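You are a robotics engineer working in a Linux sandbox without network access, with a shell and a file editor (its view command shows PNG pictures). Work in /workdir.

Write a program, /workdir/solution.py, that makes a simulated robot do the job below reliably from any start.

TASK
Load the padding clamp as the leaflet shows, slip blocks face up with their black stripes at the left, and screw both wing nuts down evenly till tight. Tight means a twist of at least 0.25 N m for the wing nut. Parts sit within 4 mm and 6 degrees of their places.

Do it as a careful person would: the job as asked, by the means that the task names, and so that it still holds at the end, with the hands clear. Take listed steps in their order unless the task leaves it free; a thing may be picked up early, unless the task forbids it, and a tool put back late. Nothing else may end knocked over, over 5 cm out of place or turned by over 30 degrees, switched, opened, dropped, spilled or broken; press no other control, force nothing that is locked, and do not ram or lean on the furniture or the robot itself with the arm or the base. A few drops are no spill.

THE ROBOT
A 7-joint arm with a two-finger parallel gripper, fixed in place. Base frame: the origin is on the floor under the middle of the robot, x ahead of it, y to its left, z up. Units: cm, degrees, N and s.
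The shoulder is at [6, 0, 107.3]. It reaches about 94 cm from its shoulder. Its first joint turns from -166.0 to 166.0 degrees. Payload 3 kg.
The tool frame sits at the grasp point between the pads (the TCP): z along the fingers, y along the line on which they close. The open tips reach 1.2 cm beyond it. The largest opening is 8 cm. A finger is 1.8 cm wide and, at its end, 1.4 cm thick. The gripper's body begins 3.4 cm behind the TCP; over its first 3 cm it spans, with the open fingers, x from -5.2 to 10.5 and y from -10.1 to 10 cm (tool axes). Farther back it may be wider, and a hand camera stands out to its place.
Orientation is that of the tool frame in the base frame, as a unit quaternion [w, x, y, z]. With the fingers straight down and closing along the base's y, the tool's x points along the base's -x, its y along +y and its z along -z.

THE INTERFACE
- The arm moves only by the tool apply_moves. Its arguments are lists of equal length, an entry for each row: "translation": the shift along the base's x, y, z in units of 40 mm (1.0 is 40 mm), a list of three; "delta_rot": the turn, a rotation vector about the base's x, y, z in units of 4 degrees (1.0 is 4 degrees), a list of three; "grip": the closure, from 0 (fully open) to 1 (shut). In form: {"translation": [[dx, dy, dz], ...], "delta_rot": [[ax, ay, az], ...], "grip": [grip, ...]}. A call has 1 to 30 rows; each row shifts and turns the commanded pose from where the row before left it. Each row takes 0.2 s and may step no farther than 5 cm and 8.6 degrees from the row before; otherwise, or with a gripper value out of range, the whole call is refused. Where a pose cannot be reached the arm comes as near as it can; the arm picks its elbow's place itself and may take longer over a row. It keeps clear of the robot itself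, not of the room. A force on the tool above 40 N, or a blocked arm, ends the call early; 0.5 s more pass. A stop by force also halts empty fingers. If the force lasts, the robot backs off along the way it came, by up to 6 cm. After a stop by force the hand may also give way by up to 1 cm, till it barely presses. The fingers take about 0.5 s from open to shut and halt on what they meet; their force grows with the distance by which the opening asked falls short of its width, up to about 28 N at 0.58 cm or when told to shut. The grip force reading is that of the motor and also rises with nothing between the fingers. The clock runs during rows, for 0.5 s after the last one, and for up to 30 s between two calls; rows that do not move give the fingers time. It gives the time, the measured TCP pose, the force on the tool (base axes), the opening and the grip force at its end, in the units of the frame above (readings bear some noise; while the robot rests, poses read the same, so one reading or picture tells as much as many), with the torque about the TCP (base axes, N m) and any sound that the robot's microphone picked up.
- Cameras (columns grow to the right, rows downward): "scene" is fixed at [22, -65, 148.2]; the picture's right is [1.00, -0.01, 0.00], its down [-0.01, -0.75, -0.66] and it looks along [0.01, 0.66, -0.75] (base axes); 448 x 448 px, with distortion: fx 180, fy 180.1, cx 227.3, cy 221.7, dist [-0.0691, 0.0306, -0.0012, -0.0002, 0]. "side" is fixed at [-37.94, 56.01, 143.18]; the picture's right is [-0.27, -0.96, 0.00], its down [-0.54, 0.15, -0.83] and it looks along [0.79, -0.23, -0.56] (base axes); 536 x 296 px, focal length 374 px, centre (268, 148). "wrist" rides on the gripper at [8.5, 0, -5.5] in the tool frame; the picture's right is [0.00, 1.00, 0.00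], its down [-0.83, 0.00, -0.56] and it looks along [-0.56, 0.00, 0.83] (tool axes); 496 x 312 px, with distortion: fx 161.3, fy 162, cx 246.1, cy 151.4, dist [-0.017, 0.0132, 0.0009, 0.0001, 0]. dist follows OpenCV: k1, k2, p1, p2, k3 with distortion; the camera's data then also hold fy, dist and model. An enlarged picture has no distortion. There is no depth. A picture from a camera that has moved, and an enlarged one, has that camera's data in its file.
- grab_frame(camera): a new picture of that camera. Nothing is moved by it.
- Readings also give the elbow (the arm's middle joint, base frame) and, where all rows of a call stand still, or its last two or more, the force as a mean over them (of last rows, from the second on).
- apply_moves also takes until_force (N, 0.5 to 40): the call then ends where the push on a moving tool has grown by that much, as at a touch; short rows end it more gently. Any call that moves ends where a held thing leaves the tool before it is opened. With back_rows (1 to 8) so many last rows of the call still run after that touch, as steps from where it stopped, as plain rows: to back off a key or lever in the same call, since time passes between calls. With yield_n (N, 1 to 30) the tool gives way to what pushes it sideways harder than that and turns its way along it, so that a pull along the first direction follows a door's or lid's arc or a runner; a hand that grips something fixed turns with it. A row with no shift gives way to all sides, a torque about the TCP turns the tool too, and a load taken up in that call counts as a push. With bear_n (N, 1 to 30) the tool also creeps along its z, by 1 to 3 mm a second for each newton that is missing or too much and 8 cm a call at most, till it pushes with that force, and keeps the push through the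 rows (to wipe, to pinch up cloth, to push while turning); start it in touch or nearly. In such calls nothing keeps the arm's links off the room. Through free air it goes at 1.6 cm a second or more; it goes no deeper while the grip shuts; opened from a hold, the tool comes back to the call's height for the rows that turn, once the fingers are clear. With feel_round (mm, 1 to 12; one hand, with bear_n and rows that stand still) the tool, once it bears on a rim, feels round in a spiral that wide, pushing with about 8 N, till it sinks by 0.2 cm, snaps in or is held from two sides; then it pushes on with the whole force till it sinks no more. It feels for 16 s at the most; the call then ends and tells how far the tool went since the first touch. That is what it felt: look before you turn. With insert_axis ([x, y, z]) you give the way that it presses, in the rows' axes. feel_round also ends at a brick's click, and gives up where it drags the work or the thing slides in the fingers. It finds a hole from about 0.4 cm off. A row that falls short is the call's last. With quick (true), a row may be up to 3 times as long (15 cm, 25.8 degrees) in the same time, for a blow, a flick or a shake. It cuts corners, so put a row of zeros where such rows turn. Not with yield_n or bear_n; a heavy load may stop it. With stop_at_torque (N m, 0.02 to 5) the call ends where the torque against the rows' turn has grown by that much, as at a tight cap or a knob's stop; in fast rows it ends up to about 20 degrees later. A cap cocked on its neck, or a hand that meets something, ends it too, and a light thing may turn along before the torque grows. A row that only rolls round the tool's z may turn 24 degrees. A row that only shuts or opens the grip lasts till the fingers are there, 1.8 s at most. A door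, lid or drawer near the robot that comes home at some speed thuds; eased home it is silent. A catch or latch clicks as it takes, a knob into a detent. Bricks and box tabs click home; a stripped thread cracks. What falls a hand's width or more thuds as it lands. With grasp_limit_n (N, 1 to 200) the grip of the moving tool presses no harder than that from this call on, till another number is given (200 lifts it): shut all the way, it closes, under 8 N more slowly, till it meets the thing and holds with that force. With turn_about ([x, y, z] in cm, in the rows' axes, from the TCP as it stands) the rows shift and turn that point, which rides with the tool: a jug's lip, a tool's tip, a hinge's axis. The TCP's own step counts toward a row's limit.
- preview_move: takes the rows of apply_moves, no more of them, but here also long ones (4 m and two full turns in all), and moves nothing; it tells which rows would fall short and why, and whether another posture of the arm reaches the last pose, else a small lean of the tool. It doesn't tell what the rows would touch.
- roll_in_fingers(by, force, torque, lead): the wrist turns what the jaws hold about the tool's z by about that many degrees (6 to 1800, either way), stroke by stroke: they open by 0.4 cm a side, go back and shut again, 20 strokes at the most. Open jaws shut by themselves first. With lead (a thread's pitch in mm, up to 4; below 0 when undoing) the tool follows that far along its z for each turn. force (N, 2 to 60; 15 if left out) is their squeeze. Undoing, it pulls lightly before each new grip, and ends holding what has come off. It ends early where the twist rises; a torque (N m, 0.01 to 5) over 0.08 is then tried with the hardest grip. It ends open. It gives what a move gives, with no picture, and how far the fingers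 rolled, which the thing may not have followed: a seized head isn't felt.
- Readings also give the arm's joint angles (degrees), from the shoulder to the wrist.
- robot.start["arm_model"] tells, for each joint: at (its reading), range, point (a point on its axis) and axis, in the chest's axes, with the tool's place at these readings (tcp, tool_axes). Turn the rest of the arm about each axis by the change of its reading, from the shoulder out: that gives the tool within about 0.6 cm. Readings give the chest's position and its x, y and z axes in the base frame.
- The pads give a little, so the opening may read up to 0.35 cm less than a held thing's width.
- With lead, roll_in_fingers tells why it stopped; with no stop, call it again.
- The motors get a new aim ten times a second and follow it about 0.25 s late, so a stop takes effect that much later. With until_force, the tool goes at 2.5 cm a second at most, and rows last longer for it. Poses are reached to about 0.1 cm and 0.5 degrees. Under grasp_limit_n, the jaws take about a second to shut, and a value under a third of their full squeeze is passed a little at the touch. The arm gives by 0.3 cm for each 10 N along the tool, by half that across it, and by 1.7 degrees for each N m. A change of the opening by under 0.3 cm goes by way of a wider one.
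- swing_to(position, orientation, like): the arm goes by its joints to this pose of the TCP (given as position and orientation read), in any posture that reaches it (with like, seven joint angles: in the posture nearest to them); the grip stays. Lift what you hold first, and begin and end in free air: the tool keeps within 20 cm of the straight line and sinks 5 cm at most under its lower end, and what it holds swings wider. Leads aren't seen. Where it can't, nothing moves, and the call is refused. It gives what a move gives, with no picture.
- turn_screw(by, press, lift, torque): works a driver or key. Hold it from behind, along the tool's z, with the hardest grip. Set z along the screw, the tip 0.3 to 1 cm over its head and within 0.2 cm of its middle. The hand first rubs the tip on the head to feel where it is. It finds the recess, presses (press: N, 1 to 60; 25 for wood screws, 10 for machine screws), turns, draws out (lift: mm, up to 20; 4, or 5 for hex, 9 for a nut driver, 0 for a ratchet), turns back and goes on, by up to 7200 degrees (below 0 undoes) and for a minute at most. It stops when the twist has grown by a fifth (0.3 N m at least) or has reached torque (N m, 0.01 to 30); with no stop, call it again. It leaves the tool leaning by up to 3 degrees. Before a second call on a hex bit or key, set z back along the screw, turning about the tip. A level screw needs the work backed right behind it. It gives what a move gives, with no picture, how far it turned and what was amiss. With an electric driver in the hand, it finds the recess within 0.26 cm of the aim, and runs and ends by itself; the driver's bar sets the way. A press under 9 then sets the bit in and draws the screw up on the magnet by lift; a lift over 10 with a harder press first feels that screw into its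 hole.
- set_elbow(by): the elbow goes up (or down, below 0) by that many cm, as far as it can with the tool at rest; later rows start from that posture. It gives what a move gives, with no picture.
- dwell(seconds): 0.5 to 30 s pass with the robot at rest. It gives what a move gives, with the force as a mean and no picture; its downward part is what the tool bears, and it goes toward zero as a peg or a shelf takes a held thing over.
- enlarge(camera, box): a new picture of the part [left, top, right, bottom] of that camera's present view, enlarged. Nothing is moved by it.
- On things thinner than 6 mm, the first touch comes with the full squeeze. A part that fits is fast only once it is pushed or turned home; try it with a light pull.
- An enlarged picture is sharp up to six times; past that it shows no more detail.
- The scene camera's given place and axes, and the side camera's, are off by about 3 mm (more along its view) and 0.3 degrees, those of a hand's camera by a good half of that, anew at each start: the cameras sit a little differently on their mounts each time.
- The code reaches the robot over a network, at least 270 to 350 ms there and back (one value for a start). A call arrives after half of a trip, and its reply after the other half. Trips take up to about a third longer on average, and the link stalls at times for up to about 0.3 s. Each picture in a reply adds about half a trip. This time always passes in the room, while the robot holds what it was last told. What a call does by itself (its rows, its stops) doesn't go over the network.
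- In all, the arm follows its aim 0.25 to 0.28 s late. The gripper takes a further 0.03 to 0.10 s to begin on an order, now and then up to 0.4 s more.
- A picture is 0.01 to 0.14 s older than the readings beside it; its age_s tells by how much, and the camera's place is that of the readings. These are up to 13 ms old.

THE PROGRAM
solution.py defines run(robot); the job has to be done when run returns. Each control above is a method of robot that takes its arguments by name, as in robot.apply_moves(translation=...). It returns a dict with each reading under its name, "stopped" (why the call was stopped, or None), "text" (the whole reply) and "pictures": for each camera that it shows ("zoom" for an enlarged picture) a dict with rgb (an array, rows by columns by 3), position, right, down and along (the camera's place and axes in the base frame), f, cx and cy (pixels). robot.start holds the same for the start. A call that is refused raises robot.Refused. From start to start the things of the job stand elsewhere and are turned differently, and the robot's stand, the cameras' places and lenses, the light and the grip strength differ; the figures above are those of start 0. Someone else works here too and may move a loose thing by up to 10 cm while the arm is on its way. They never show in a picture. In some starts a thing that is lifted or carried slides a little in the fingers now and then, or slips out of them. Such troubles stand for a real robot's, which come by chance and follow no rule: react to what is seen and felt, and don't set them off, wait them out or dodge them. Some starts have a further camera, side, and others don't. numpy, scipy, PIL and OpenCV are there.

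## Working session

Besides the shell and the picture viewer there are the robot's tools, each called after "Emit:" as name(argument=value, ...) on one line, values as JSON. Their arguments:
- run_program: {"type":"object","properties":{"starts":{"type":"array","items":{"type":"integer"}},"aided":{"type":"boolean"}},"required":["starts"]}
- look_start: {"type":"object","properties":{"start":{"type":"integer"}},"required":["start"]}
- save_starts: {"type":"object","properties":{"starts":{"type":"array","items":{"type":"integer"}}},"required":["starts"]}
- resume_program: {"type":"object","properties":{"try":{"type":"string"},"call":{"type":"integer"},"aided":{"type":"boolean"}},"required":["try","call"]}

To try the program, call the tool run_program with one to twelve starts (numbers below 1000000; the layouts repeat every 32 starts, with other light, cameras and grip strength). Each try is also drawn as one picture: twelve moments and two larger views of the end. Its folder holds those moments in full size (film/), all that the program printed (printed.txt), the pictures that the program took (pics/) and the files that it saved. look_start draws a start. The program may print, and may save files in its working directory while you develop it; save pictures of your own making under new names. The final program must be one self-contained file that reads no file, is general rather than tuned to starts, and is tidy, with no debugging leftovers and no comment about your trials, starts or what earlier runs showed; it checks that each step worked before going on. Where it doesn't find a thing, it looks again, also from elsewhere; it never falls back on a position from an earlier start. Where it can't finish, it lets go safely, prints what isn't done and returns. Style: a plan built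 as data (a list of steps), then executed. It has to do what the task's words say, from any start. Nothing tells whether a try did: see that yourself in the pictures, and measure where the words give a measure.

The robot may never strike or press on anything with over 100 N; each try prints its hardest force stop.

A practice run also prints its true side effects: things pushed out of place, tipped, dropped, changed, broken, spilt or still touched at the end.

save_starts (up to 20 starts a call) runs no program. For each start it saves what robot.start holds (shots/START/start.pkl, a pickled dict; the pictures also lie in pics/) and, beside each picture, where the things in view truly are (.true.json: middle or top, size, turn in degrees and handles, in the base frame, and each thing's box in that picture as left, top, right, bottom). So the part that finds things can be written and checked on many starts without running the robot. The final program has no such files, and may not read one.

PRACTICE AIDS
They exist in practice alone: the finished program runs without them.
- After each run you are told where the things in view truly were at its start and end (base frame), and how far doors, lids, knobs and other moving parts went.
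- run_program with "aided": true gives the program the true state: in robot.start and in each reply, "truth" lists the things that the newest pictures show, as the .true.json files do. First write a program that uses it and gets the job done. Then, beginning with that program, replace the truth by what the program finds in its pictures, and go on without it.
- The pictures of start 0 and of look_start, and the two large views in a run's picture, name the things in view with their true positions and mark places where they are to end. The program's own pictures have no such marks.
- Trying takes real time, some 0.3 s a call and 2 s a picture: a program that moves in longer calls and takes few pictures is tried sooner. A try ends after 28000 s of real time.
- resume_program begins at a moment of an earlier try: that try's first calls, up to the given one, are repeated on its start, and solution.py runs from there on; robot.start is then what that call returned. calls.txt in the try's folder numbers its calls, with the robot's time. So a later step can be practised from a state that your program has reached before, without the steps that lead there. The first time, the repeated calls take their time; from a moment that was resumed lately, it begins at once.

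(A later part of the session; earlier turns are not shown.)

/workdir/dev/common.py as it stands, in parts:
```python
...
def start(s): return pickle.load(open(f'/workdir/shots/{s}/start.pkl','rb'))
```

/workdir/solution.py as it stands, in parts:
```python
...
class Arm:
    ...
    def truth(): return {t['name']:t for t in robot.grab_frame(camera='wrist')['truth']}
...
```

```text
    wing nut       [27.8, 80.2, 77.0] [-29.1  16.2] -51.0 [4.2, 1.8, 2.1] 0 r=83
--- 26 tcp [39.93, 39.24, 104.98] [0.0, 0.0, 1.0, 0.0] chest [0.0, 0.01, 107.32] ['scene', 'wrist', 'side'] scene [ 40.  -50.  132.2] 190.5 (448, 448, 3) wrist f 161.3 (312, 496, 3)
  clamp [54.6, 44.7, 81.9] -45.0 [24.0, 9.0, 11.8] [76.0, 87.8]
    yellow slip bl [36.9, 61.9, 76.8] [-24.7  -0.4] 2.0 [14.0, 5.4, 1.6] 0 r=69
    pink slip bloc [28.3, 54.9, 76.8] [-25.8 -11.4] 0.0 [14.0, 5.4, 1.6] 0 r=59
    white slip blo [62.5, 21.2, 76.8] [ 22.2 -11. ] 10.0 [14.0, 5.4, 1.6] 0 r=60
    green slip blo [69.7, 28.0, 76.8] [22.5 -1.1] 8.0 [14.0, 5.4, 1.6] 0 r=70
    plywood pressi [87.2, 20.7, 76.8] [40.   6.1] -92.0 [14.0, 5.4, 1.6] 0 r=84
    brown clamp ba [45.0, 38.7, 76.7] [ -2.5 -11. ] -3.0 [23.2, 2.8, 1.4] 0 r=55
    wing nut       [42.3, 70.8, 77.0] [-27.2   9.8] 130.0 [4.2, 1.8, 2.1] 0 r=80
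    wing nut       [28.2, 69.3, 77.0] [-36.1  -1.3] -120.0 [4.2, 1.8, 2.1] 0 r=73
    leaflet        [66.5, 56.6, 89.3] [ 0.  16.8] 0.0 [42.0, 19.3, 26.5] 0 r=83
--- 27 tcp [39.37, 11.63, 108.74] [0.0, 0.0, 1.0, 0.0] chest [-0.0, 0.01, 107.32] ['scene', 'wrist', 'side'] scene [ 22.   50.  148.2] 179.5 (448, 448, 3) wrist f 161.3 (312, 496, 3)
no clamp
--- 28 tcp [45.24, 2.0, 107.31] [0.0, 0.0, 1.0, 0.0] chest [-0.01, -0.0, 107.29] ['scene', 'wrist', 'side'] scene [ 22.   65.  148.2] 172.6 (448, 448, 3) wrist f 161.3 (312, 496, 3)
no clamp
--- 29 tcp [31.88, 36.56, 110.71] [0.0, 0.0, 1.0, 0.0] chest [-0.0, 0.02, 107.31] ['scene', 'wrist', 'side'] scene [ 40.   65.  148.2] 216.6 (448, 448, 3) wrist f 161.3 (312, 496, 3)
  clamp [47.5, 37.6, 81.9] -45.0 [24.0, 9.0, 11.8] [76.0, 87.8]
    yellow slip bl [29.8, 55.3, 76.8] [-25.   0.] -9.0 [14.0, 5.4, 1.6] 0 r=60
    pink slip bloc [21.6, 49.2, 76.8] [-26.5 -10.1] 11.0 [14.0, 5.4, 1.6] 0 r=52
    white slip blo [56.7, 13.6, 76.8] [ 23.5 -10.5] 4.0 [14.0, 5.4, 1.6] 0 r=52
    green slip blo [63.0, 20.5, 76.8] [23.1 -1.1] -5.0 [14.0, 5.4, 1.6] 0 r=61
    plywood pressi [78.2, 14.8, 76.8] [37.8  5.6] -121.0 [14.0, 5.4, 1.6] 0 r=74
    brown clamp ba [42.2, 28.8, 76.7] [  2.5 -10. ] 7.0 [23.2, 2.8, 1.4] 0 r=46
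    wing nut       [32.0, 63.6, 77.0] [-29.3   7.4] 173.0 [4.2, 1.8, 2.1] 0 r=69
    wing nut       [40.9, 74.0, 77.0] [-30.4  21.1] -98.0 [4.2, 1.8, 2.1] 0 r=82
    leaflet        [56.5, 51.4, 89.3] [-3.4 16.1] 1.0 [42.0, 19.3, 26.5] 0 r=72
--- 30 tcp [38.55, 12.82, 101.96] [0.0, 0.0, 1.0, 0.0] chest [0.02, -0.0, 107.29] ['scene', 'wrist', 'side'] scene [  5.   50.  132.2] 235.3 (448, 448, 3) wrist f 161.3 (312, 496, 3)
  clamp [47.5, 37.6, 81.9] -45.0 [24.0, 9.0, 11.8] [76.0, 87.8]
    yellow slip bl [28.1, 56.0, 76.8] [-26.7  -0.7] 7.0 [14.0, 5.4, 1.6] 0 r=60
    pink slip bloc [24.4, 44.5, 76.8] [-21.2 -11.5] 6.0 [14.0, 5.4, 1.6] 0 r=48
    white slip blo [61.7, 11.2, 76.8] [28.7 -8.6] 6.0 [14.0, 5.4, 1.6] 0 r=57
    green slip blo [65.7, 20.9, 76.8] [24.7  1.1] 5.0 [14.0, 5.4, 1.6] 0 r=63
    plywood pressi [77.4, 25.7, 76.8] [29.6 12.7] 140.0 [14.0, 5.4, 1.6] 0 r=76
    brown clamp ba [42.2, 25.4, 76.7] [  4.9 -12.4] 12.0 [23.2, 2.8, 1.4] 0 r=44
    wing nut       [41.8, 67.4, 77.0] [-25.1  17. ] 177.0 [4.2, 1.8, 2.1] 0 r=76
    wing nut       [34.7, 67.2, 77.0] [-30.   11.9] 114.0 [4.2, 1.8, 2.1] 0 r=73
--- 31 tcp [20.82, 42.6, 103.43] [0.0, 0.0, 1.0, 0.0] chest [0.0, -0.0, 107.3] ['scene', 'wrist', 'side'] scene [ 22.  -50.  148.2] 219.2 (448, 448, 3) wrist f 161.3 (312, 496, 3)
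  clamp [47.5, 44.7, 81.9] -45.0 [24.0, 9.0, 11.8] [76.0, 87.8]
    yellow slip bl [27.1, 62.4, 76.8] [-26.9  -1.9] 1.0 [14.0, 5.4, 1.6] 0 r=66
    pink slip bloc [22.4, 53.5, 76.8] [-24.  -11.5] 171.0 [14.0, 5.4, 1.6] 0 r=56
    white slip blo [62.3, 14.8, 76.8] [ 31.6 -10.7] 166.0 [14.0, 5.4, 1.6] 0 r=58
    green slip blo [70.0, 24.2, 76.8] [30.4  1.4] 173.0 [14.0, 5.4, 1.6] 0 r=68
    plywood pressi [78.8, 27.9, 76.8] [34.  10.3] 1.0 [14.0, 5.4, 1.6] 0 r=78
    brown clamp ba [39.3, 38.2, 76.7] [ -1.2 -10.4] -15.0 [23.2, 2.8, 1.4] 0 r=51
    wing nut       [29.3, 71.2, 77.0] [-31.6   5.9] 93.0 [4.2, 1.8, 2.1] 0 r=75
    wing nut       [24.5, 75.4, 77.0] [-38.    5.4] -171.0 [4.2, 1.8, 2.1] 0 r=78
    leaflet        [59.4, 56.6, 89.3] [ 0.  16.8] 0.0 [42.0, 19.3, 26.5] 0 r=78
```

View /workdir/start0/pics/000_scene.png

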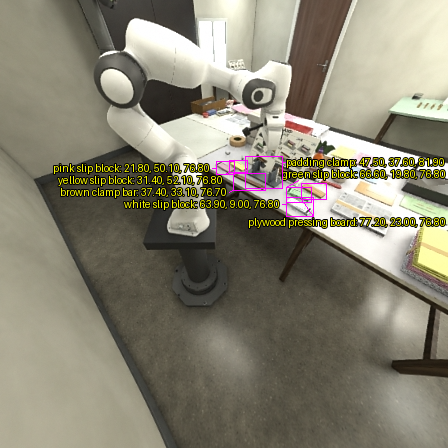

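View /workdir/start0/pics/000_wrist.png

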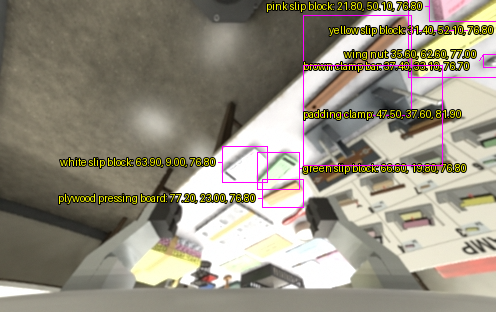

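```bash
cd /workdir; for d in runs/*; do echo $d $(ls $d | tr '\n' ' ') "| pics:" $(ls $d/pics 2>/dev/null | grep -c png); done; cat dev/mont.py; python3 -c "
import pickle
s=pickle.load(open('shots/0/start.pkl','rb'))
print(s.keys()); print(s['arm_model']); print({k:v for k,v in s['pictures']['wrist'].items() if k!='rgb'}); print(s['text'])"
```

```text
runs/002_start1 pics | pics: 3
runs/004_start0 calls.txt film film.png pics printed.txt solution.py | pics: 17
runs/005_start1 calls.txt film film.png log.pkl pics printed.txt solution.py | pics: 33
runs/006_start1 calls.txt film film.png log.pkl pics printed.txt solution.py | pics: 6
runs/007_start1 calls.txt film film.png log.pkl pics printed.txt solution.py | pics: 15
runs/008_start0 calls.txt film film.png pics printed.txt solution.py | pics: 39
runs/009_start0 calls.txt film film.png pics printed.txt solution.py | pics: 8
runs/010_start0 calls.txt film film.png pics printed.txt solution.py | pics: 10
runs/011_start0 calls.txt film film.png printed.txt solution.py | pics: 0
runs/012_start0 calls.txt film film.png pics printed.txt solution.py | pics: 37
runs/013_start0 calls.txt film film.png log.txt pics printed.txt solution.py | pics: 37
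runs/014_start0 calls.txt film film.png log.txt pics printed.txt solution.py | pics: 8
runs/015_start0 calls.txt film film.png log.txt pics printed.txt solution.py | pics: 25
runs/016_start0 calls.txt film film.png log.txt pics printed.txt solution.py | pics: 21
runs/017_start1 calls.txt film film.png pics printed.txt solution.py | pics: 7
import sys,cv2,numpy as np,os
# mont.py out cols scale rot files...
out,cols,sc,rot=sys.argv[1],int(sys.argv[2]),float(sys.argv[3]),int(sys.argv[4])
ims=[]
for f in sys.argv[5:]:
    im=cv2.imread(f)
    if rot: im=im[::-1,::-1]
    im=cv2.resize(im,None,fx=sc,fy=sc,interpolation=cv2.INTER_CUBIC if sc>=1 else cv2.INTER_AREA)
    cv2.putText(im,os.path.basename(f)[:-4],(4,14),0,0.45,(0,0,255),1)
    ims.append(im)
h=max(i.shape[0] for i in ims);w=max(i.shape[1] for i in ims)
ims=[np.pad(i,((0,h-i.shape[0]),(0,w-i.shape[1]),(0,0))) for i in ims]
while len(ims)%cols: ims.append(ims[0]*0)
cv2.imwrite(out,np.vstack([np.hstack(ims[i:i+cols]) for i in range(0,len(ims),cols)]))
dict_keys(['stopped', 'text', 'time_s', 'position', 'orientation', 'wrist_force', 'ft_torque', 'gripper_width', 'finger_force', 'joint angles', 'elbow', 'chest position', 'chest axes', 'pictures', 'arm_model'])
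{'at': [14.71, -37.03, 1.06, 147.16, 0.68, 69.87, 15.32], 'range': [[-164.0, 164.0], [-99.0, 99.0], [-164.0, 164.0], [6.0, 174.0], [-164.0, 164.0], [-33.0, 179.0], [-209.0, 119.0]], 'point': [[6.0, 0.0, 0.0], [6.0, 0.0, 0.0], [-12.41, -4.83, 25.23], [-6.08, -3.01, 30.19], [31.41, 7.36, 24.72], [31.41, 7.36, 24.72], [39.89, 9.69, 14.02]], 'axis': [[0.0, 0.0, 1.0], [-0.2539, 0.9672, 0.0], [-0.5825, -0.1529, 0.7983], [-0.2682, 0.9633, -0.0112], [0.9055, 0.2481, -0.3442], [-0.2643, 0.9644, 0.0], [0.0, 0.0, -1.0]], 'slides': [False, False, False, False, False, False, False], 'tcp': [39.89, 9.69, 4.02], 'tool_axes': [[-1.0, -0.0001, 0.0], [-0.0001, 1.0, 0.0], [0.0, 0.0, -1.0]]}
{'position': array([ 31.42,   9.74, 116.8 ]), 'right': array([9.e-04, 1.e+00, 8.e-04]), 'down': array([ 0.8267, -0.0012,  0.5626]), 'along': array([ 5.626e-01,  1.000e-04, -8.267e-01]), 'f': 161.3, 'cx': 246.1, 'cy': 151.4, 'fy': 162.0, 'dist': array([-0.017 ,  0.0132,  0.0009,  0.0001,  0.    ]), 'model': 'radial', 'age_s': 0.103}
time_s: 0.0
position: [39.9, 9.67, 111.33]
orientation: [0.0, 0.0, 1.0, 0.0]
wrist_force: [0.3, -0.4, -0.9]
ft_torque: [0.01, 0.01, 0.0]
gripper_width: 8.01
finger_force: 0.0
joint angles: [14.7, -37.0, 1.1, 147.2, 0.7, 69.9, 15.3]
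elbow: [-6.1, -3.06, 137.36]
chest position: [-0.01, 0.0, 107.29]
chest axes: [[1.0, 0.0, 0.0], [0.0, 1.0, 0.0], [0.0, 0.0, 1.0]]
```

```bash
cd /workdir; cat shots/0/pics/000_wrist.true.json | head -60; cat solution.py
```

```text
{"time_s": 0.0, "things": [{"name": "yellow slip block", "centre": [31.4, 52.1, 76.8], "size": [14.0, 5.4, 1.6], "yaw": -50.0, "tilt": 0, "foot_top_z": [76.0, 77.6], "box": [408, -19, 527, 77]}, {"name": "pink slip block", "centre": [21.8, 50.1, 76.8], "size": [14.0, 5.4, 1.6], "yaw": -47.0, "tilt": 0, "foot_top_z": [76.0, 77.6], "box": [429, -22, 502, 21]}, {"name": "white slip block", "centre": [63.9, 9.0, 76.8], "size": [14.0, 5.4, 1.6], "yaw": 132.0, "tilt": 0, "foot_top_z": [76.0, 77.6], "box": [222, 146, 267, 182]}, {"name": "green slip block", "centre": [66.6, 19.8, 76.8], "size": [14.0, 5.4, 1.6], "yaw": -34.0, "tilt": 0, "foot_top_z": [76.0, 77.6], "box": [257, 152, 299, 189]}, {"name": "plywood pressing board", "centre": [77.2, 23.0, 76.8], "size": [14.0, 5.4, 1.6], "yaw": -52.0, "tilt": 0, "foot_top_z": [76.0, 77.6], "box": [262, 179, 303, 207]}, {"name": "brown clamp bar", "centre": [37.4, 33.1, 76.7], "size": [23.2, 2.8, 1.4], "yaw": -40.0, "tilt": 0, "foot_top_z": [76.0, 77.4], "box": [303, 15, 411, 115]}, {"name": "wing nut", "centre": [35.6, 62.6, 77.0], "size": [4.2, 1.8, 2.1], "yaw": 99.0, "tilt": 0, "foot_top_z": [76.0, 78.1], "box": [483, 54, 517, 67]}, {"name": "wing nut", "centre": [24.3, 70.2, 77.0], "size": [4.2, 1.8, 2.1], "yaw": 168.0, "tilt": 0, "foot_top_z": [76.0, 78.1]}, {"name": "padding clamp", "centre": [47.5, 37.6, 81.9], "size": [24.0, 9.0, 11.8], "yaw": -45.0, "tilt": 0, "foot_top_z": [76.0, 87.8], "box": [303, 65, 442, 165]}]}import numpy as np, pickle
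from scipy.spatial.transform import Rotation as Rot
Z=np.array([0,0,1.])
def q2R(q): return Rot.from_quat([q[1],q[2],q[3],q[0]]).as_matrix()
def down(yaw,pitch=0):
    return Rot.from_euler('z',yaw,degrees=True).as_matrix()@Rot.from_euler('y',pitch,degrees=True).as_matrix()@np.diag([-1.,1,-1])
def ax(a): a=np.radians(a);return np.array([np.cos(a),np.sin(a),0])
def wrap(a,c=0): return (a-c+180)%360-180+c
def proj(c,P):
    d=np.asarray(P,float)-np.array(c['position']); x=d@np.array(c['right']); y=d@np.array(c['down']); z=d@np.array(c['along']); x=x/z;y=y/z
    return np.stack([c['cx']+c['f']*x,c['cy']+c.get('fy',c['f'])*y],-1)
def zoom_at(robot,cam,c,P,rad):
    P=np.array(P,float); uv=proj(c,P); z=(P-np.array(c['position']))@np.array(c['along']); r=c['f']*rad/z
    h,w=c['rgb'].shape[:2]
    return robot.enlarge(camera=cam,box=[max(0,uv[0]-r*w/h),max(0,uv[1]-r),min(w,uv[0]+r*w/h),min(h,uv[1]+r)])
class Arm:
    def __init__(s,robot):
        s.r=robot; s.l=robot.start if 'position' in robot.start else robot.dwell(seconds=.5); s.g=0 if s.l['finger_force']<3 else 1; s.q=False
        s.yaw=0; s.sync(s.l); s.yaw=wrap(s.yaw,s.l['joint angles'][0]-s.l['joint angles'][6])
    def sync(s,l):
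        s.l=l; s.p=np.array(l['position']); s.R=q2R(l['orientation']); y=s.R[:,1]; s.yaw=wrap(np.degrees(np.arctan2(y[1],y[0]))-90,s.yaw); s.pitch=np.degrees(np.arcsin(s.R[2,0]))
    def show(s,tag=''):
        l=s.l; print(tag[-8:] if 0 else tag.split()[0],l['position'],'y%.1f p%.1f r%.1f'%(s.yaw,s.pitch,np.degrees(s.R[2,1])),(l['stopped'] or '')[:60],'F',l['wrist_force'],'T',l['ft_torque'],'w',l['gripper_width'],l['finger_force'],'j7',l['joint angles'][6],l['time_s'],{k:v for k,v in l.items() if not k.startswith('stopped') and k not in ('stopped','text','time_s','position','orientation','wrist_force','ft_torque','gripper_width','finger_force','joint angles','elbow',"joints allow a turn about the tool's z of",'chest position','chest axes','truth','pictures')} or '')
    def go(s,p=None,yaw=None,pitch=None,g=None,step=3.5,rstep=8,still=0,**kw):
        pure=yaw is None and pitch is None
        p=s.p if p is None else np.array(p,float); yaw=s.yaw if yaw is None else yaw; pitch=s.pitch if pitch is None else pitch; g=s.g if g is None else g
        n=int(max(1,np.ceil(np.linalg.norm(p-s.p)/step),np.ceil(np.hypot(yaw-s.yaw,pitch-s.pitch)/rstep)))
        Rs=[s.R]+[down(s.yaw+(yaw-s.yaw)*i/n,s.pitch+(pitch-s.pitch)*i/n) for i in range(1,n+1)]
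        tr=[list((p-s.p)/n/4)]*n+[[0,0,0]]*still; ro=[list(Rot.from_matrix(b@a.T).as_rotvec(degrees=True)/4) for a,b in zip(Rs,Rs[1:])]+[[0,0,0]]*still
        y0=s.yaw
        if pure: ro=[[0,0,0]]*len(ro)
        for k in range(0,len(tr),30):
            l=s.r.apply_moves(translation=tr[k:k+30],delta_rot=ro[k:k+30],grip=[g]*len(tr[k:k+30]),**kw)
            if l['stopped']: break
        s.g=g; s.yaw=yaw if not l['stopped'] else (yaw+y0)/2; s.sync(l); s.show('go %s ->'%np.round(p,2)); return l
    def grip(s,w,**kw):
        s.g=1-w/8; s.sync(s.r.apply_moves(translation=[[0,0,0]]*3,delta_rot=[[0,0,0]]*3,grip=[s.g]*3,**kw)); s.show('grip')
def run(robot):
    a=Arm(robot); a.show=lambda t:None; sc=robot.start['pictures']['scene']
    print(robot.preview_move(translation=[[1,0,0],[1,0,0]],delta_rot=[[0,0,0]]*2,grip=[0,0])['text'])
    r=robot.preview_move(translation=[[1,0,0],[12,0,0]],delta_rot=[[0,0,0]]*2,grip=[0,0]); r.pop('truth'); print(r)
    print(robot.preview_move(translation=[[0,0,0],[0,0,0]],delta_rot=[[0,0,-20]]*2,grip=[0,0])['text'])
    def truth(): return {t['name']:t for t in robot.grab_frame(camera='wrist')['truth']}
    name='yellow slip block';t=truth()[name];P=np.array(t['centre']);P[2]=76;y=t['yaw']+180
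    G=P+4.5*ax(y)+1.5*Z
    a.go(G+22*Z,y,0); a.go(G+3*Z); a.go(G,step=.5,until_force=6); a.grip(0); a.go(G+16*Z); a.go(yaw=y,pitch=-60); zoom_at(robot,'scene',sc,a.p,9)
    a.go(yaw=y,pitch=60); zoom_at(robot,'scene',sc,a.p,9)
    a.go(yaw=y,pitch=0); a.grip(8); print(a.l['text'][-200:]); print(truth()[name])
```

```bash
cd /workdir; ls runs/005_start1/pics | grep png | tr '\n' ' '; echo; ls runs/008_start0/pics | grep png | tr '\n' ' '; python3 dev/mont.py dev/m1.png 3 1 1 $(ls runs/005_start1/pics/*.png | head -12); python3 dev/mont.py dev/m2.png 3 1 1 $(ls runs/008_start0/pics/*.png | head -12)
```

```text
000_scene.png 000_side.png 000_wrist.png 003_zoom.png 004_zoom.png 005_zoom.png 010_zoom.png 011_zoom.png 012_zoom.png 015_zoom.png 017_zoom.png 018_zoom.png 023_wrist.png 024_zoom.png 025_zoom.png 029_wrist.png 030_zoom.png 031_zoom.png 035_wrist.png 036_zoom.png 037_zoom.png 040_wrist.png 041_zoom.png 042_zoom.png 047_wrist.png 048_zoom.png 049_zoom.png 053_wrist.png 054_zoom.png 055_zoom.png 059_wrist.png 060_zoom.png 061_zoom.png 
000_scene.png 000_side.png 000_wrist.png 005_wrist.png 010_wrist.png 016_wrist.png 019_wrist.png 020_zoom.png 023_wrist.png 028_wrist.png 033_wrist.png 039_wrist.png 042_wrist.png 043_zoom.png 046_wrist.png 051_wrist.png 056_wrist.png 062_wrist.png 065_wrist.png 066_zoom.png 069_wrist.png 075_wrist.png 080_wrist.png 086_wrist.png 089_wrist.png 090_zoom.png 093_wrist.png 098_wrist.png 103_wrist.png 109_wrist.png 111_wrist.png 112_zoom.png 115_wrist.png 120_wrist.png 125_wrist.png 130_wrist.png 133_wrist.png 134_zoom.png 137_wrist.png 
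```

View /workdir/dev/m1.png

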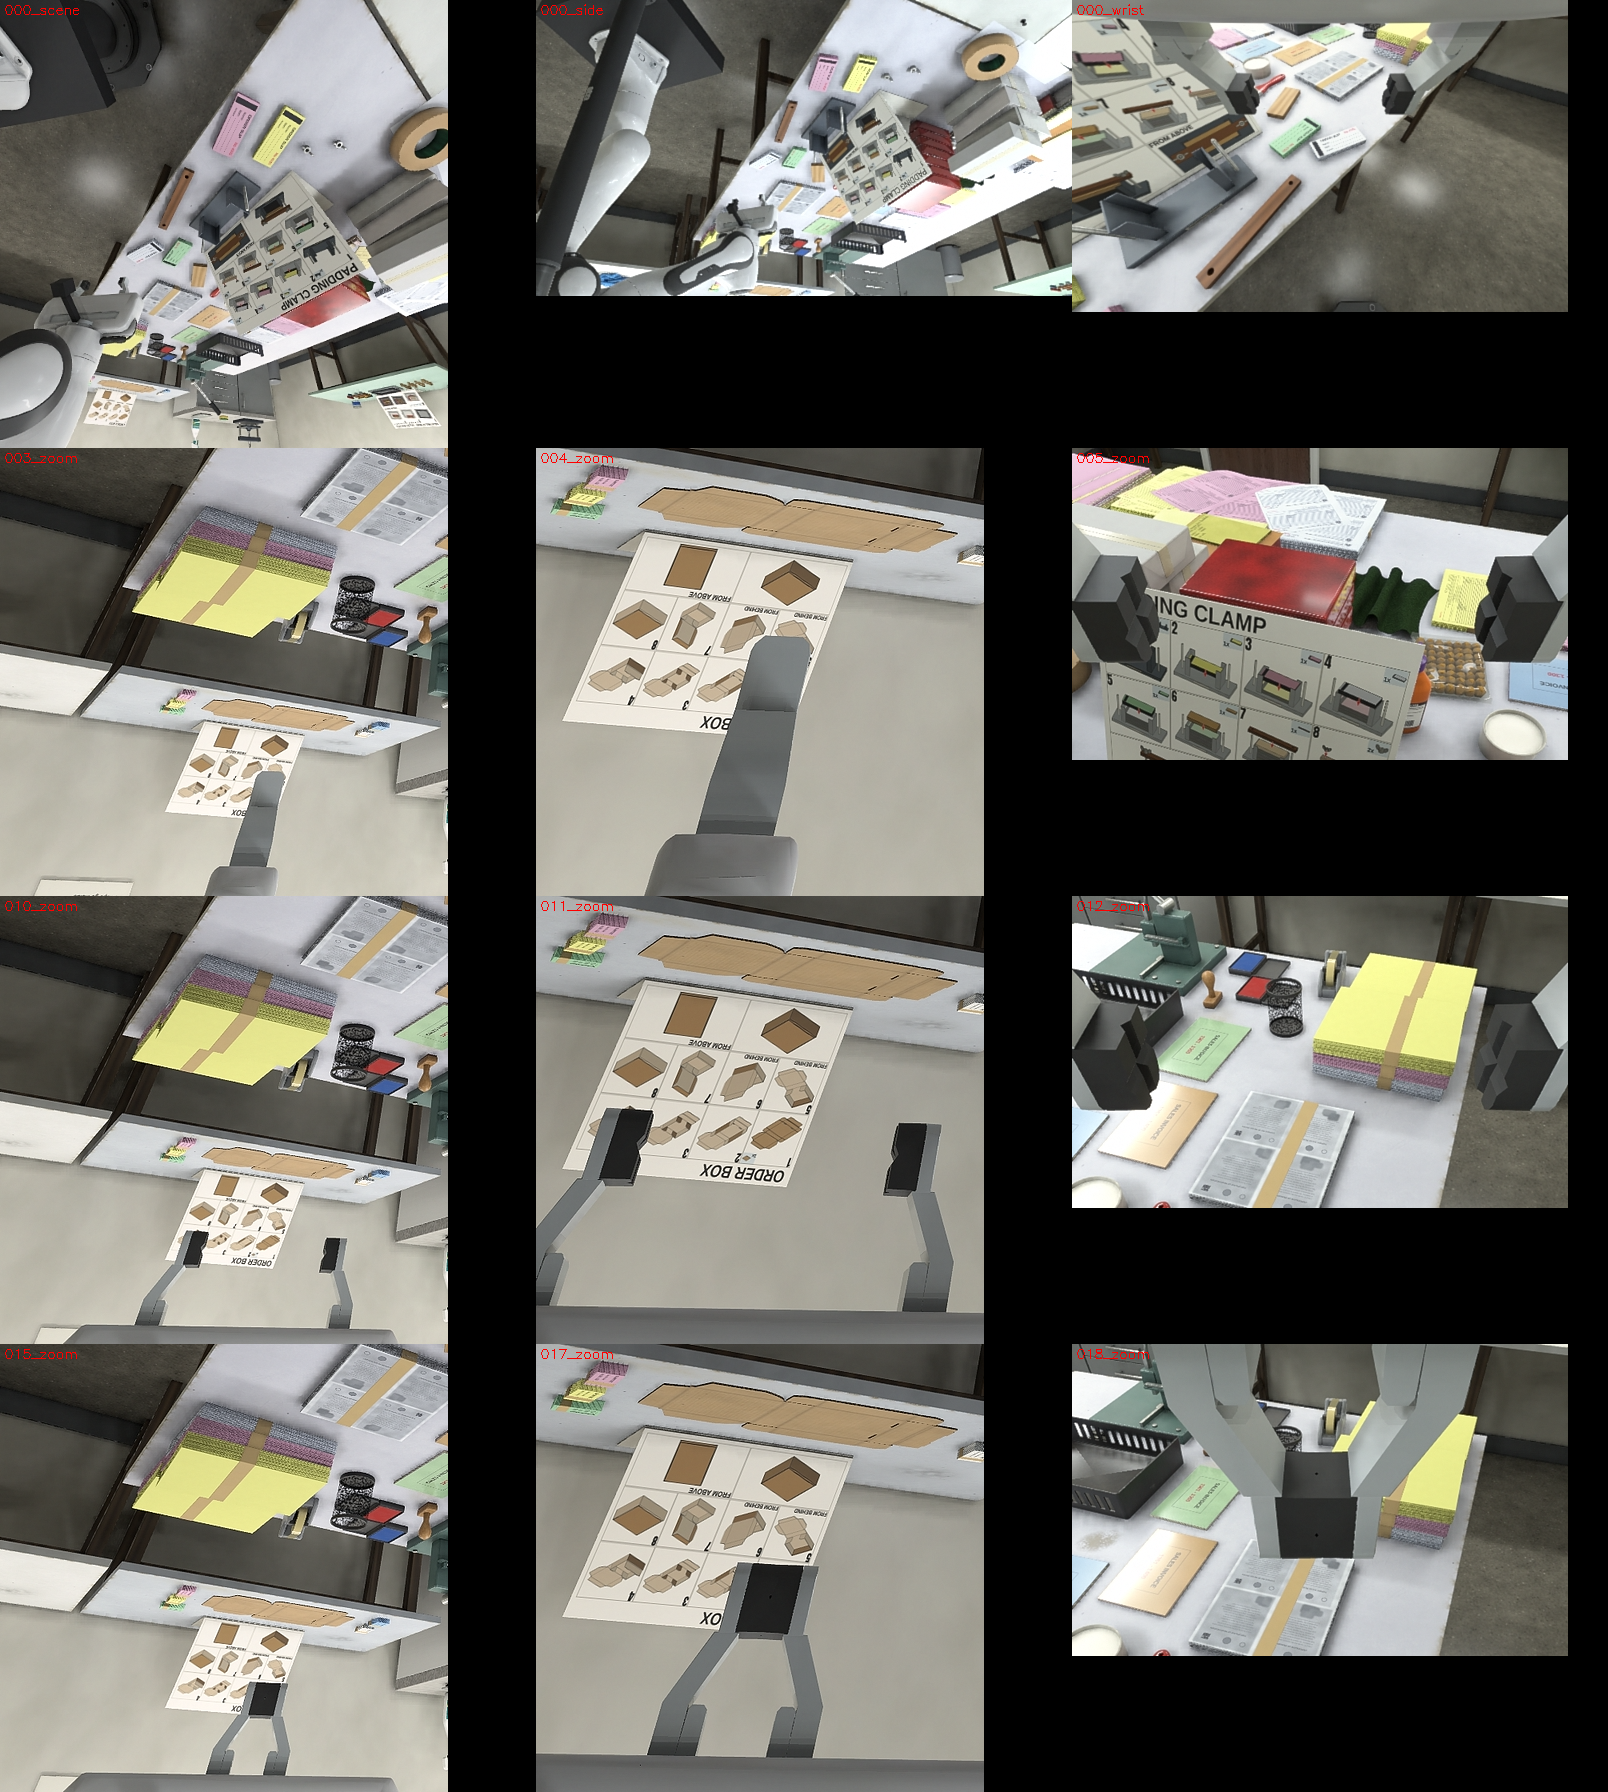

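View /workdir/dev/m2.png

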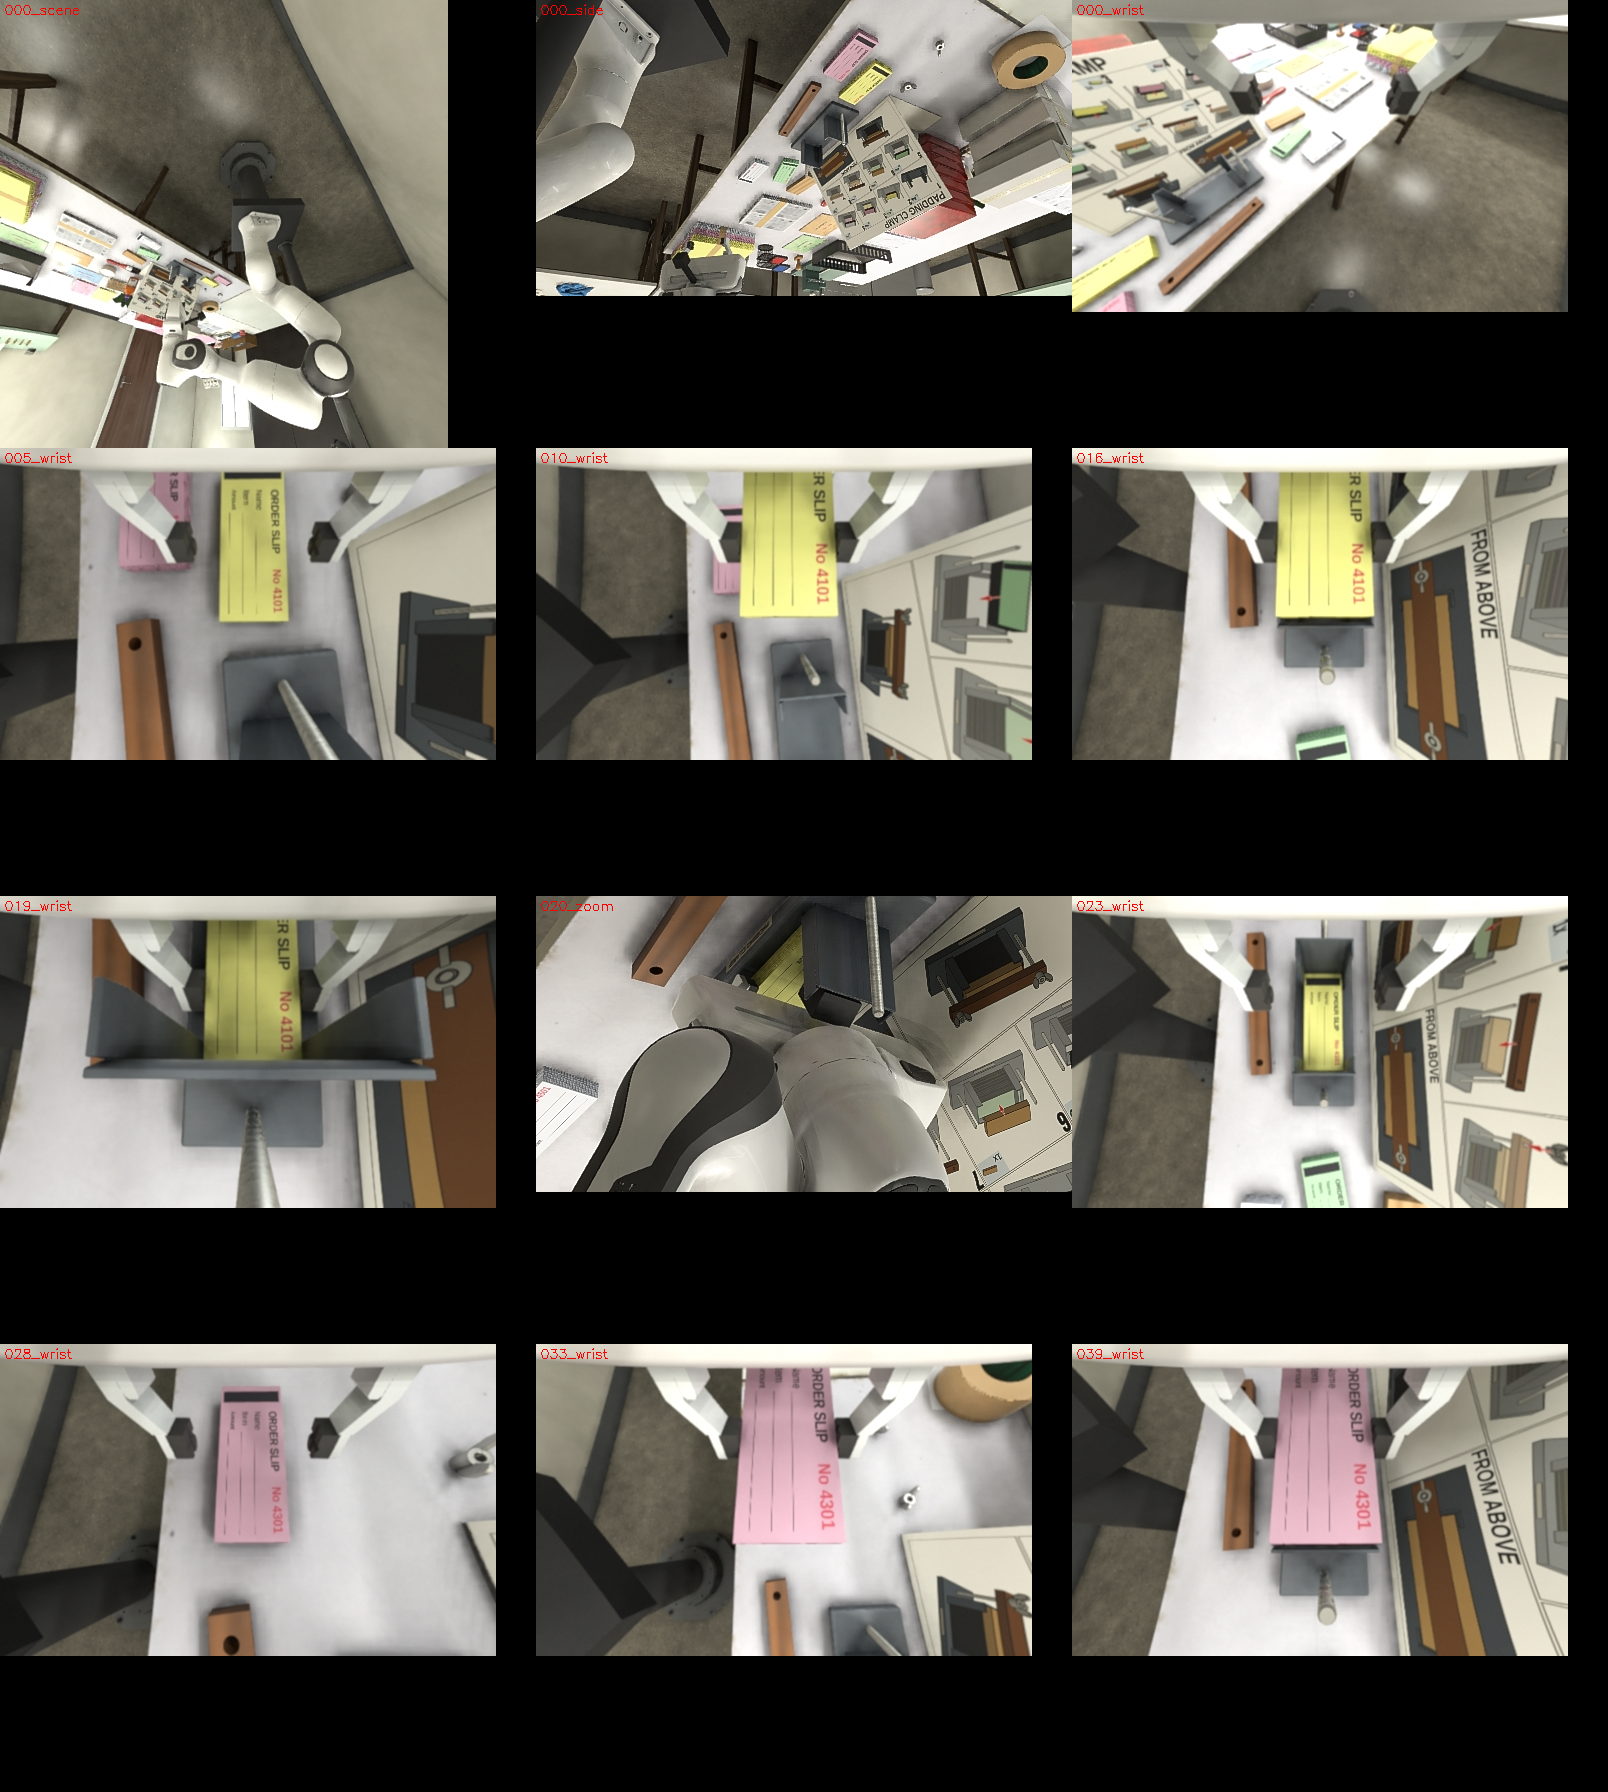

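```bash
cd /workdir; df -h . | tail -1; for f in 023_wrist 024_zoom 025_zoom; do cat runs/005_start1/pics/$f.json; echo; done; sed -n 20,27p runs/005_start1/calls.txt | cut -c1-250; python3 dev/mont.py dev/m1.png 3 1 1 $(ls runs/005_start1/pics/*.png | tail -21 | head -15)
```

```text
/dev/vda        252G  1.6G   80G   2% /
{"position": [35.69, 33.16, 101.58], "right": [-0.7069, 0.7073, 0.0022], "down": [0.5852, 0.583, 0.5637], "along": [0.3974, 0.3998, -0.826], "f": 161.3, "cx": 246.1, "cy": 151.4, "fy": 162.0, "dist": [-0.017, 0.0132, 0.0009, 0.0001, 0], "model": "radial", "age_s": 0.034}
{"position": [35.69, 33.16, 101.57], "right": [-0.7069, 0.7073, 0.0022], "down": [0.5852, 0.583, 0.5636], "along": [0.3974, 0.3997, -0.826], "f": 659.5, "cx": 46.2, "cy": 88.6, "age_s": 0.024}
{"position": [35.69, 33.16, 101.57], "right": [-0.7069, 0.7073, 0.0022], "down": [0.5852, 0.583, 0.5636], "along": [0.3974, 0.3998, -0.826], "f": 658.2, "cx": 461.4, "cy": 88.3, "age_s": 0.038}
20 23.0 s enlarge
21 23.5 s enlarge
22 25.1 s apply_moves
23 26.4 s dwell
24 26.8 s grab_frame
25 27.2 s enlarge
26 27.7 s enlarge
27 31.1 s apply_moves
```

View /workdir/dev/m1.png

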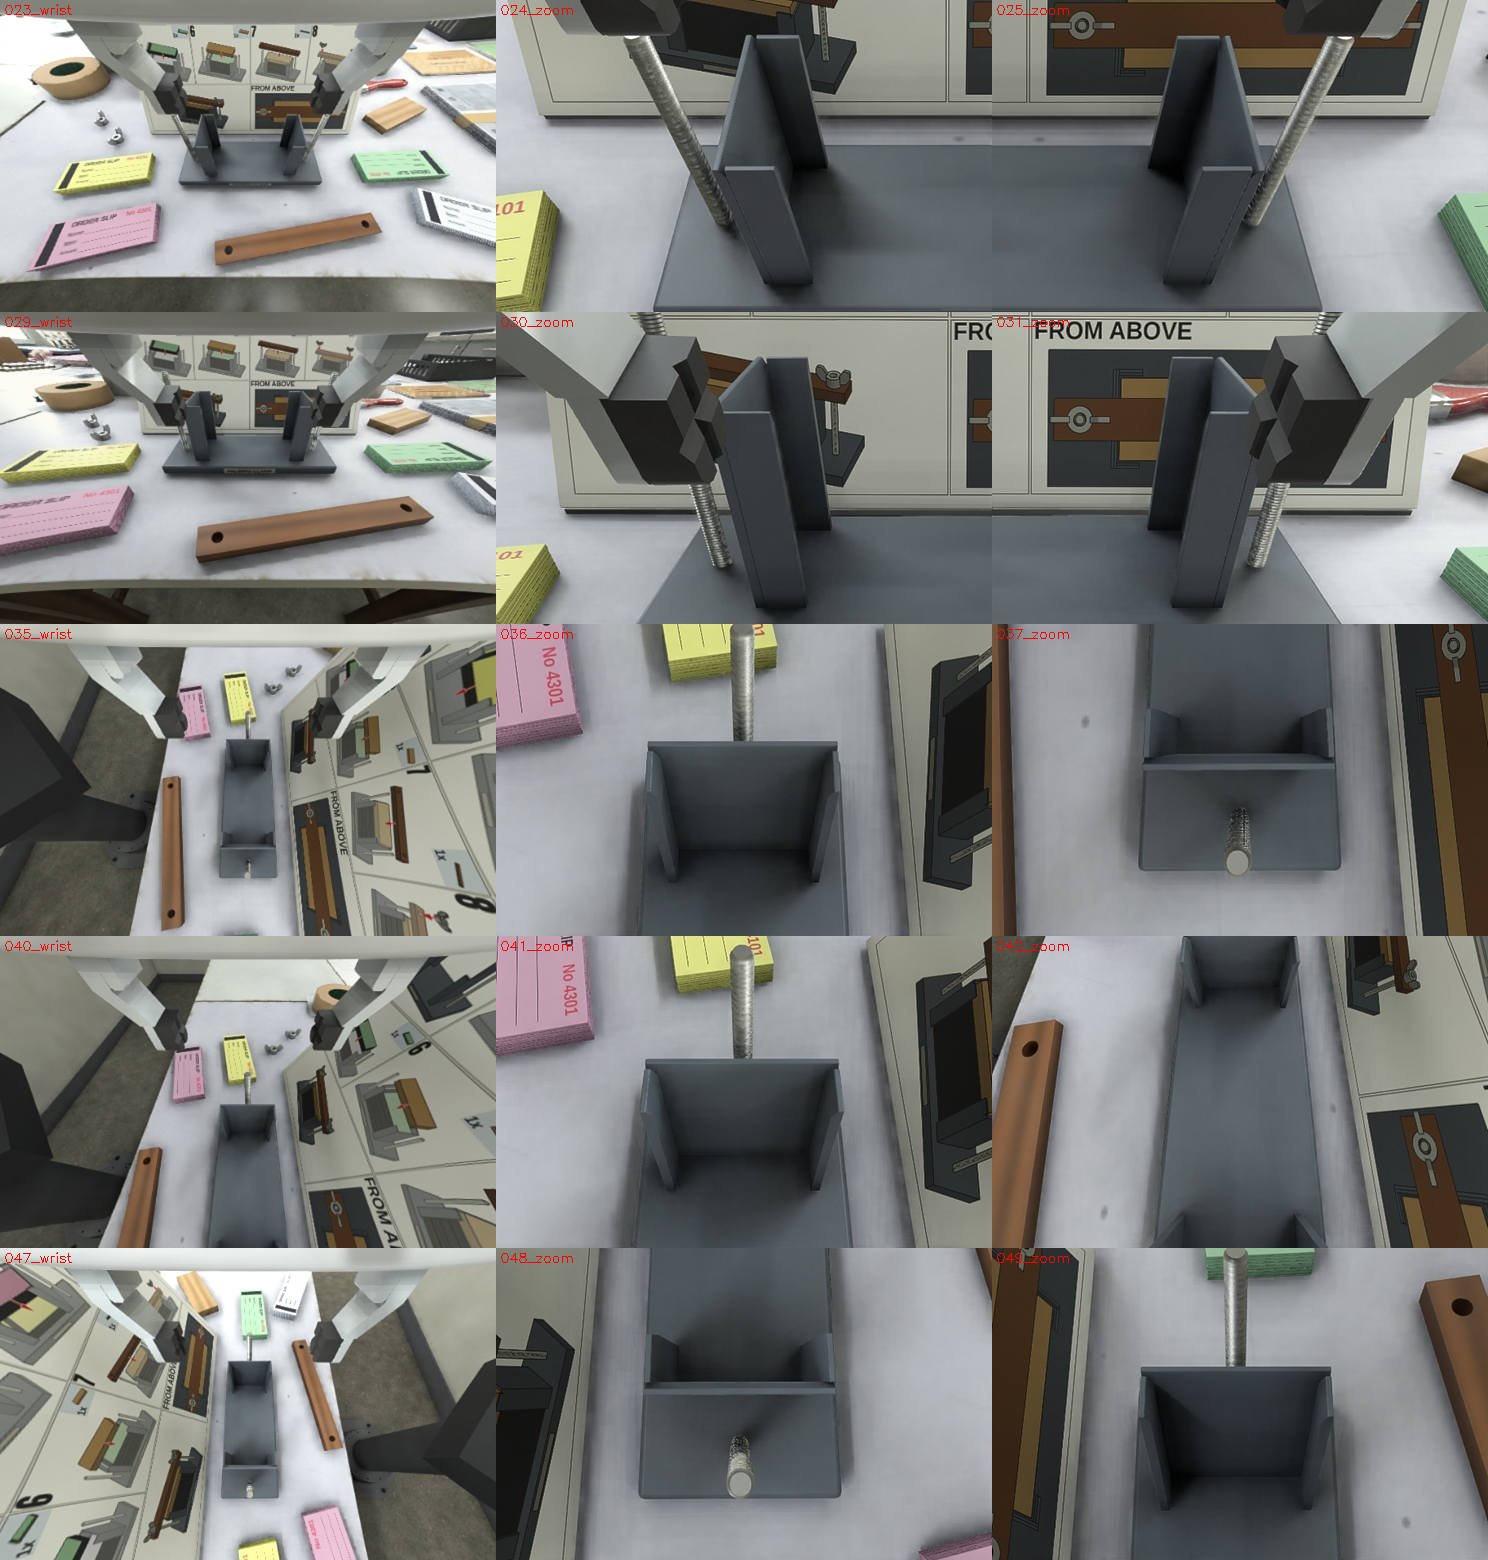

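```bash
mkdir -p /workdir/src && cd /workdir && cat > dev/collect.py <<'EOF'
import pickle, cv2, numpy as np
from scipy.spatial.transform import Rotation
def matrix(p):
    T=np.eye(4); T[:3,:3]=Rotation.from_euler('ZYX',p[3:],degrees=True).as_matrix(); T[:3,3]=p[:3]; return T
def wrap(a,c=0): return (a-c+180)%360-180+c
FLIP=np.diag([-1.,1,-1])
class A:
    def __init__(s,r): s.r=r; s.B=matrix([0,0,76,0,0,0]); s.l=r.start; s.rec=[]; s.truth={}
    def hand(s):
        T=np.eye(4); T[:3,:3]=Rotation.from_quat(s.l['orientation'],scalar_first=True).as_matrix()@FLIP; T[:3,3]=s.l['position']; return T
    def pose(s):
        T=np.linalg.inv(s.B)@s.hand(); e=Rotation.from_matrix(T[:3,:3]).as_euler('ZYX',degrees=True)
        p=s.l['position']; by=np.degrees(np.arctan2(s.B[1,0],s.B[0,0]))
        e[0]=wrap(e[0],np.degrees(np.arctan2(p[1],p[0]-6))-s.l['joint angles'][6]-by); return np.r_[T[:3,3],e]
    def go(s,q):
        p=s.pose(); q=np.array(q,float); n=int(max(1,np.ceil(np.linalg.norm((q-p)[:3])/4),np.ceil(np.abs(q-p)[3:].sum()/8)))
        Ts=[s.B@matrix(x) for x in np.linspace(p,q,n+1)]
        tr=[list((b[:3,3]-a[:3,3])/4) for a,b in zip(Ts,Ts[1:])]+[[0,0,0]]*2; ro=[list(Rotation.from_matrix(b[:3,:3]@a[:3,:3].T).as_rotvec(degrees=True)/4) for a,b in zip(Ts,Ts[1:])]+[[0,0,0]]*2
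        for k in range(0,len(tr),30):
            s.l=s.r.apply_moves(translation=tr[k:k+30],delta_rot=ro[k:k+30],grip=[0]*len(tr[k:k+30]))
        e=s.pose()-q
        if s.l['stopped'] or np.abs(e).max()>1.5: print('short',q,e,s.l['stopped'])
    def snap(s,tag,box):
        r=s.r.enlarge(camera='wrist',box=[float(b) for b in box]); c=dict(r['pictures']['zoom']); c['png']=cv2.imencode('.png',c.pop('rgb'))[1]
        for t in r['truth']: s.truth[(t['name'],tuple(t['centre']))]=t
        s.rec.append(dict(tag=tag,cam=c,hand=s.hand(),width=s.l['gripper_width'],truth=r['truth'],box=box))
    def zoom(s,tag,P):
        cam=s.hand()@np.array([[0,.8267,.5626,-8.5],[1,0,0,0],[0,.5626,-.8267,5.5],[0,0,0,1]])
        Q=(np.c_[P,np.ones(len(P))]@(np.linalg.inv(cam)@s.B).T)[:,:3]; uv=Q[:,:2]/Q[:,2:]*161.5+[246.1,151.4]
        lo=np.clip(uv.min(0),0,[496,312]); hi=np.clip(uv.max(0),0,[496,312])
        if (hi-lo).min()>10: s.snap(tag,[*lo,*hi])
def aim(P,yaw,pitch,d,bearing=20):
    R=matrix([0,0,0,yaw,pitch,0])[:3,:3]; b=np.radians(bearing)
    return np.r_[np.array(P)-R@(np.array([-8.5,0,5.5])+d*np.array([np.sin(b),0,-np.cos(b)])),yaw,pitch,0]
def corners(c,h): return np.array(c)+np.array([[i,j,k] for i in(-1,1) for j in(-1,1) for k in(-1,1)])*h
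def run(robot):
    a=A(robot); p=a.pose(); az=np.degrees(np.arctan2(p[1],p[0]-6)); p[2]=42; a.go(p)
    for z in (az,az-45,az+45):
        a.go([6+42*np.cos(np.radians(z)),42*np.sin(np.radians(z)),42,z,0,0]); a.snap('survey',[60,0,436,236])
    c=[t for t in a.truth.values() if t['name']=='padding clamp'][0]
    a.B=matrix([*c['centre'][:2],76,c['yaw'],0,0])
    a.go([0,-12,42,90,0,0]); a.snap('front',[60,0,436,236]); a.zoom('clamp0',corners([0,0,5],[15,7,6]))
    for yaw,pitch,d,b in [(90,-15,26,20),(0,20,25,20),(90,15,24,15),(180,20,25,20),(250,10,24,15)]:
        a.go(aim([0,0,3],yaw,pitch,d,b)); a.zoom('clamp',np.r_[corners([0,0,.8],[13,5.5,.8]),corners([0,0,9],[11,4,3])])
    for yaw,u in ((110,-31),(90,0),(70,31)):
        a.go(aim([u,2,0],yaw,0,46,15)); a.zoom('over',corners([u,3,0],[24,22,0])); a.snap('wide',[60,0,436,236])
        for t in list(a.truth.values()):
            q=(np.linalg.inv(a.B)@np.r_[t['centre'],1])[:3]
            if abs(q[0]-u)<15.5 and any(k in t['name'] for k in('slip block','pressing board','clamp bar','wing nut')):
                T=matrix([*q,t['yaw']-c['yaw'],0,0]); a.zoom(t['name'],corners([0,0,0],np.array(t['size'])/2+1.5)@T[:3,:3].T+q)
    pickle.dump(dict(rec=a.rec,B=a.B,truth=list(a.truth.values())),open('rec.pkl','wb'))
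EOF
cp dev/collect.py solution.py
```

```text
(no output)
```

Emit:
run_program(starts=[6], aided=true)

```text
start 6: the program ran to its end; ended at 53 s after 37 calls; force stops 0; side effects: none; picture: runs/018_start6/film.png
truly, at the start (base frame, cm): yellow slip block middle [29.0, 67.5, 76.8], turned 141.0 degrees; pink slip block middle [23.9, 53.4, 76.8], turned -76.0 degrees; white slip block middle [60.9, 14.1, 76.8], turned -45.0 degrees; green slip block middle [65.7, 25.7, 76.8], turned -66.0 degrees; plywood pressing board middle [79.7, 16.1, 76.8], turned 47.0 degrees; brown clamp bar middle [46.3, 29.4, 76.7], turned 141.0 degrees; wing nut middle [42.6, 75.0, 77.0], turned -144.0 degrees; wing nut middle [29.8, 75.6, 77.0], turned -42.0 degrees
truly, at the end (base frame, cm): yellow slip block middle [29.0, 67.5, 76.8], turned 141.0 degrees; pink slip block middle [23.9, 53.4, 76.8], turned -76.0 degrees; white slip block middle [60.9, 14.1, 76.8], turned -45.0 degrees; green slip block middle [65.7, 25.7, 76.8], turned -66.0 degrees; plywood pressing board middle [79.7, 16.1, 76.8], turned 47.0 degrees; brown clamp bar middle [46.3, 29.4, 76.7], turned 141.0 degrees; wing nut middle [42.6, 75.0, 77.0], turned -144.0 degrees; wing nut middle [29.8, 75.6, 77.0], turned -42.0 degrees
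```

```bash
cd /workdir; python3 dev/mont.py dev/m1.png 4 0.9 1 $(ls runs/018_start6/pics/*zoom.png)
```

```text
(no output)
```

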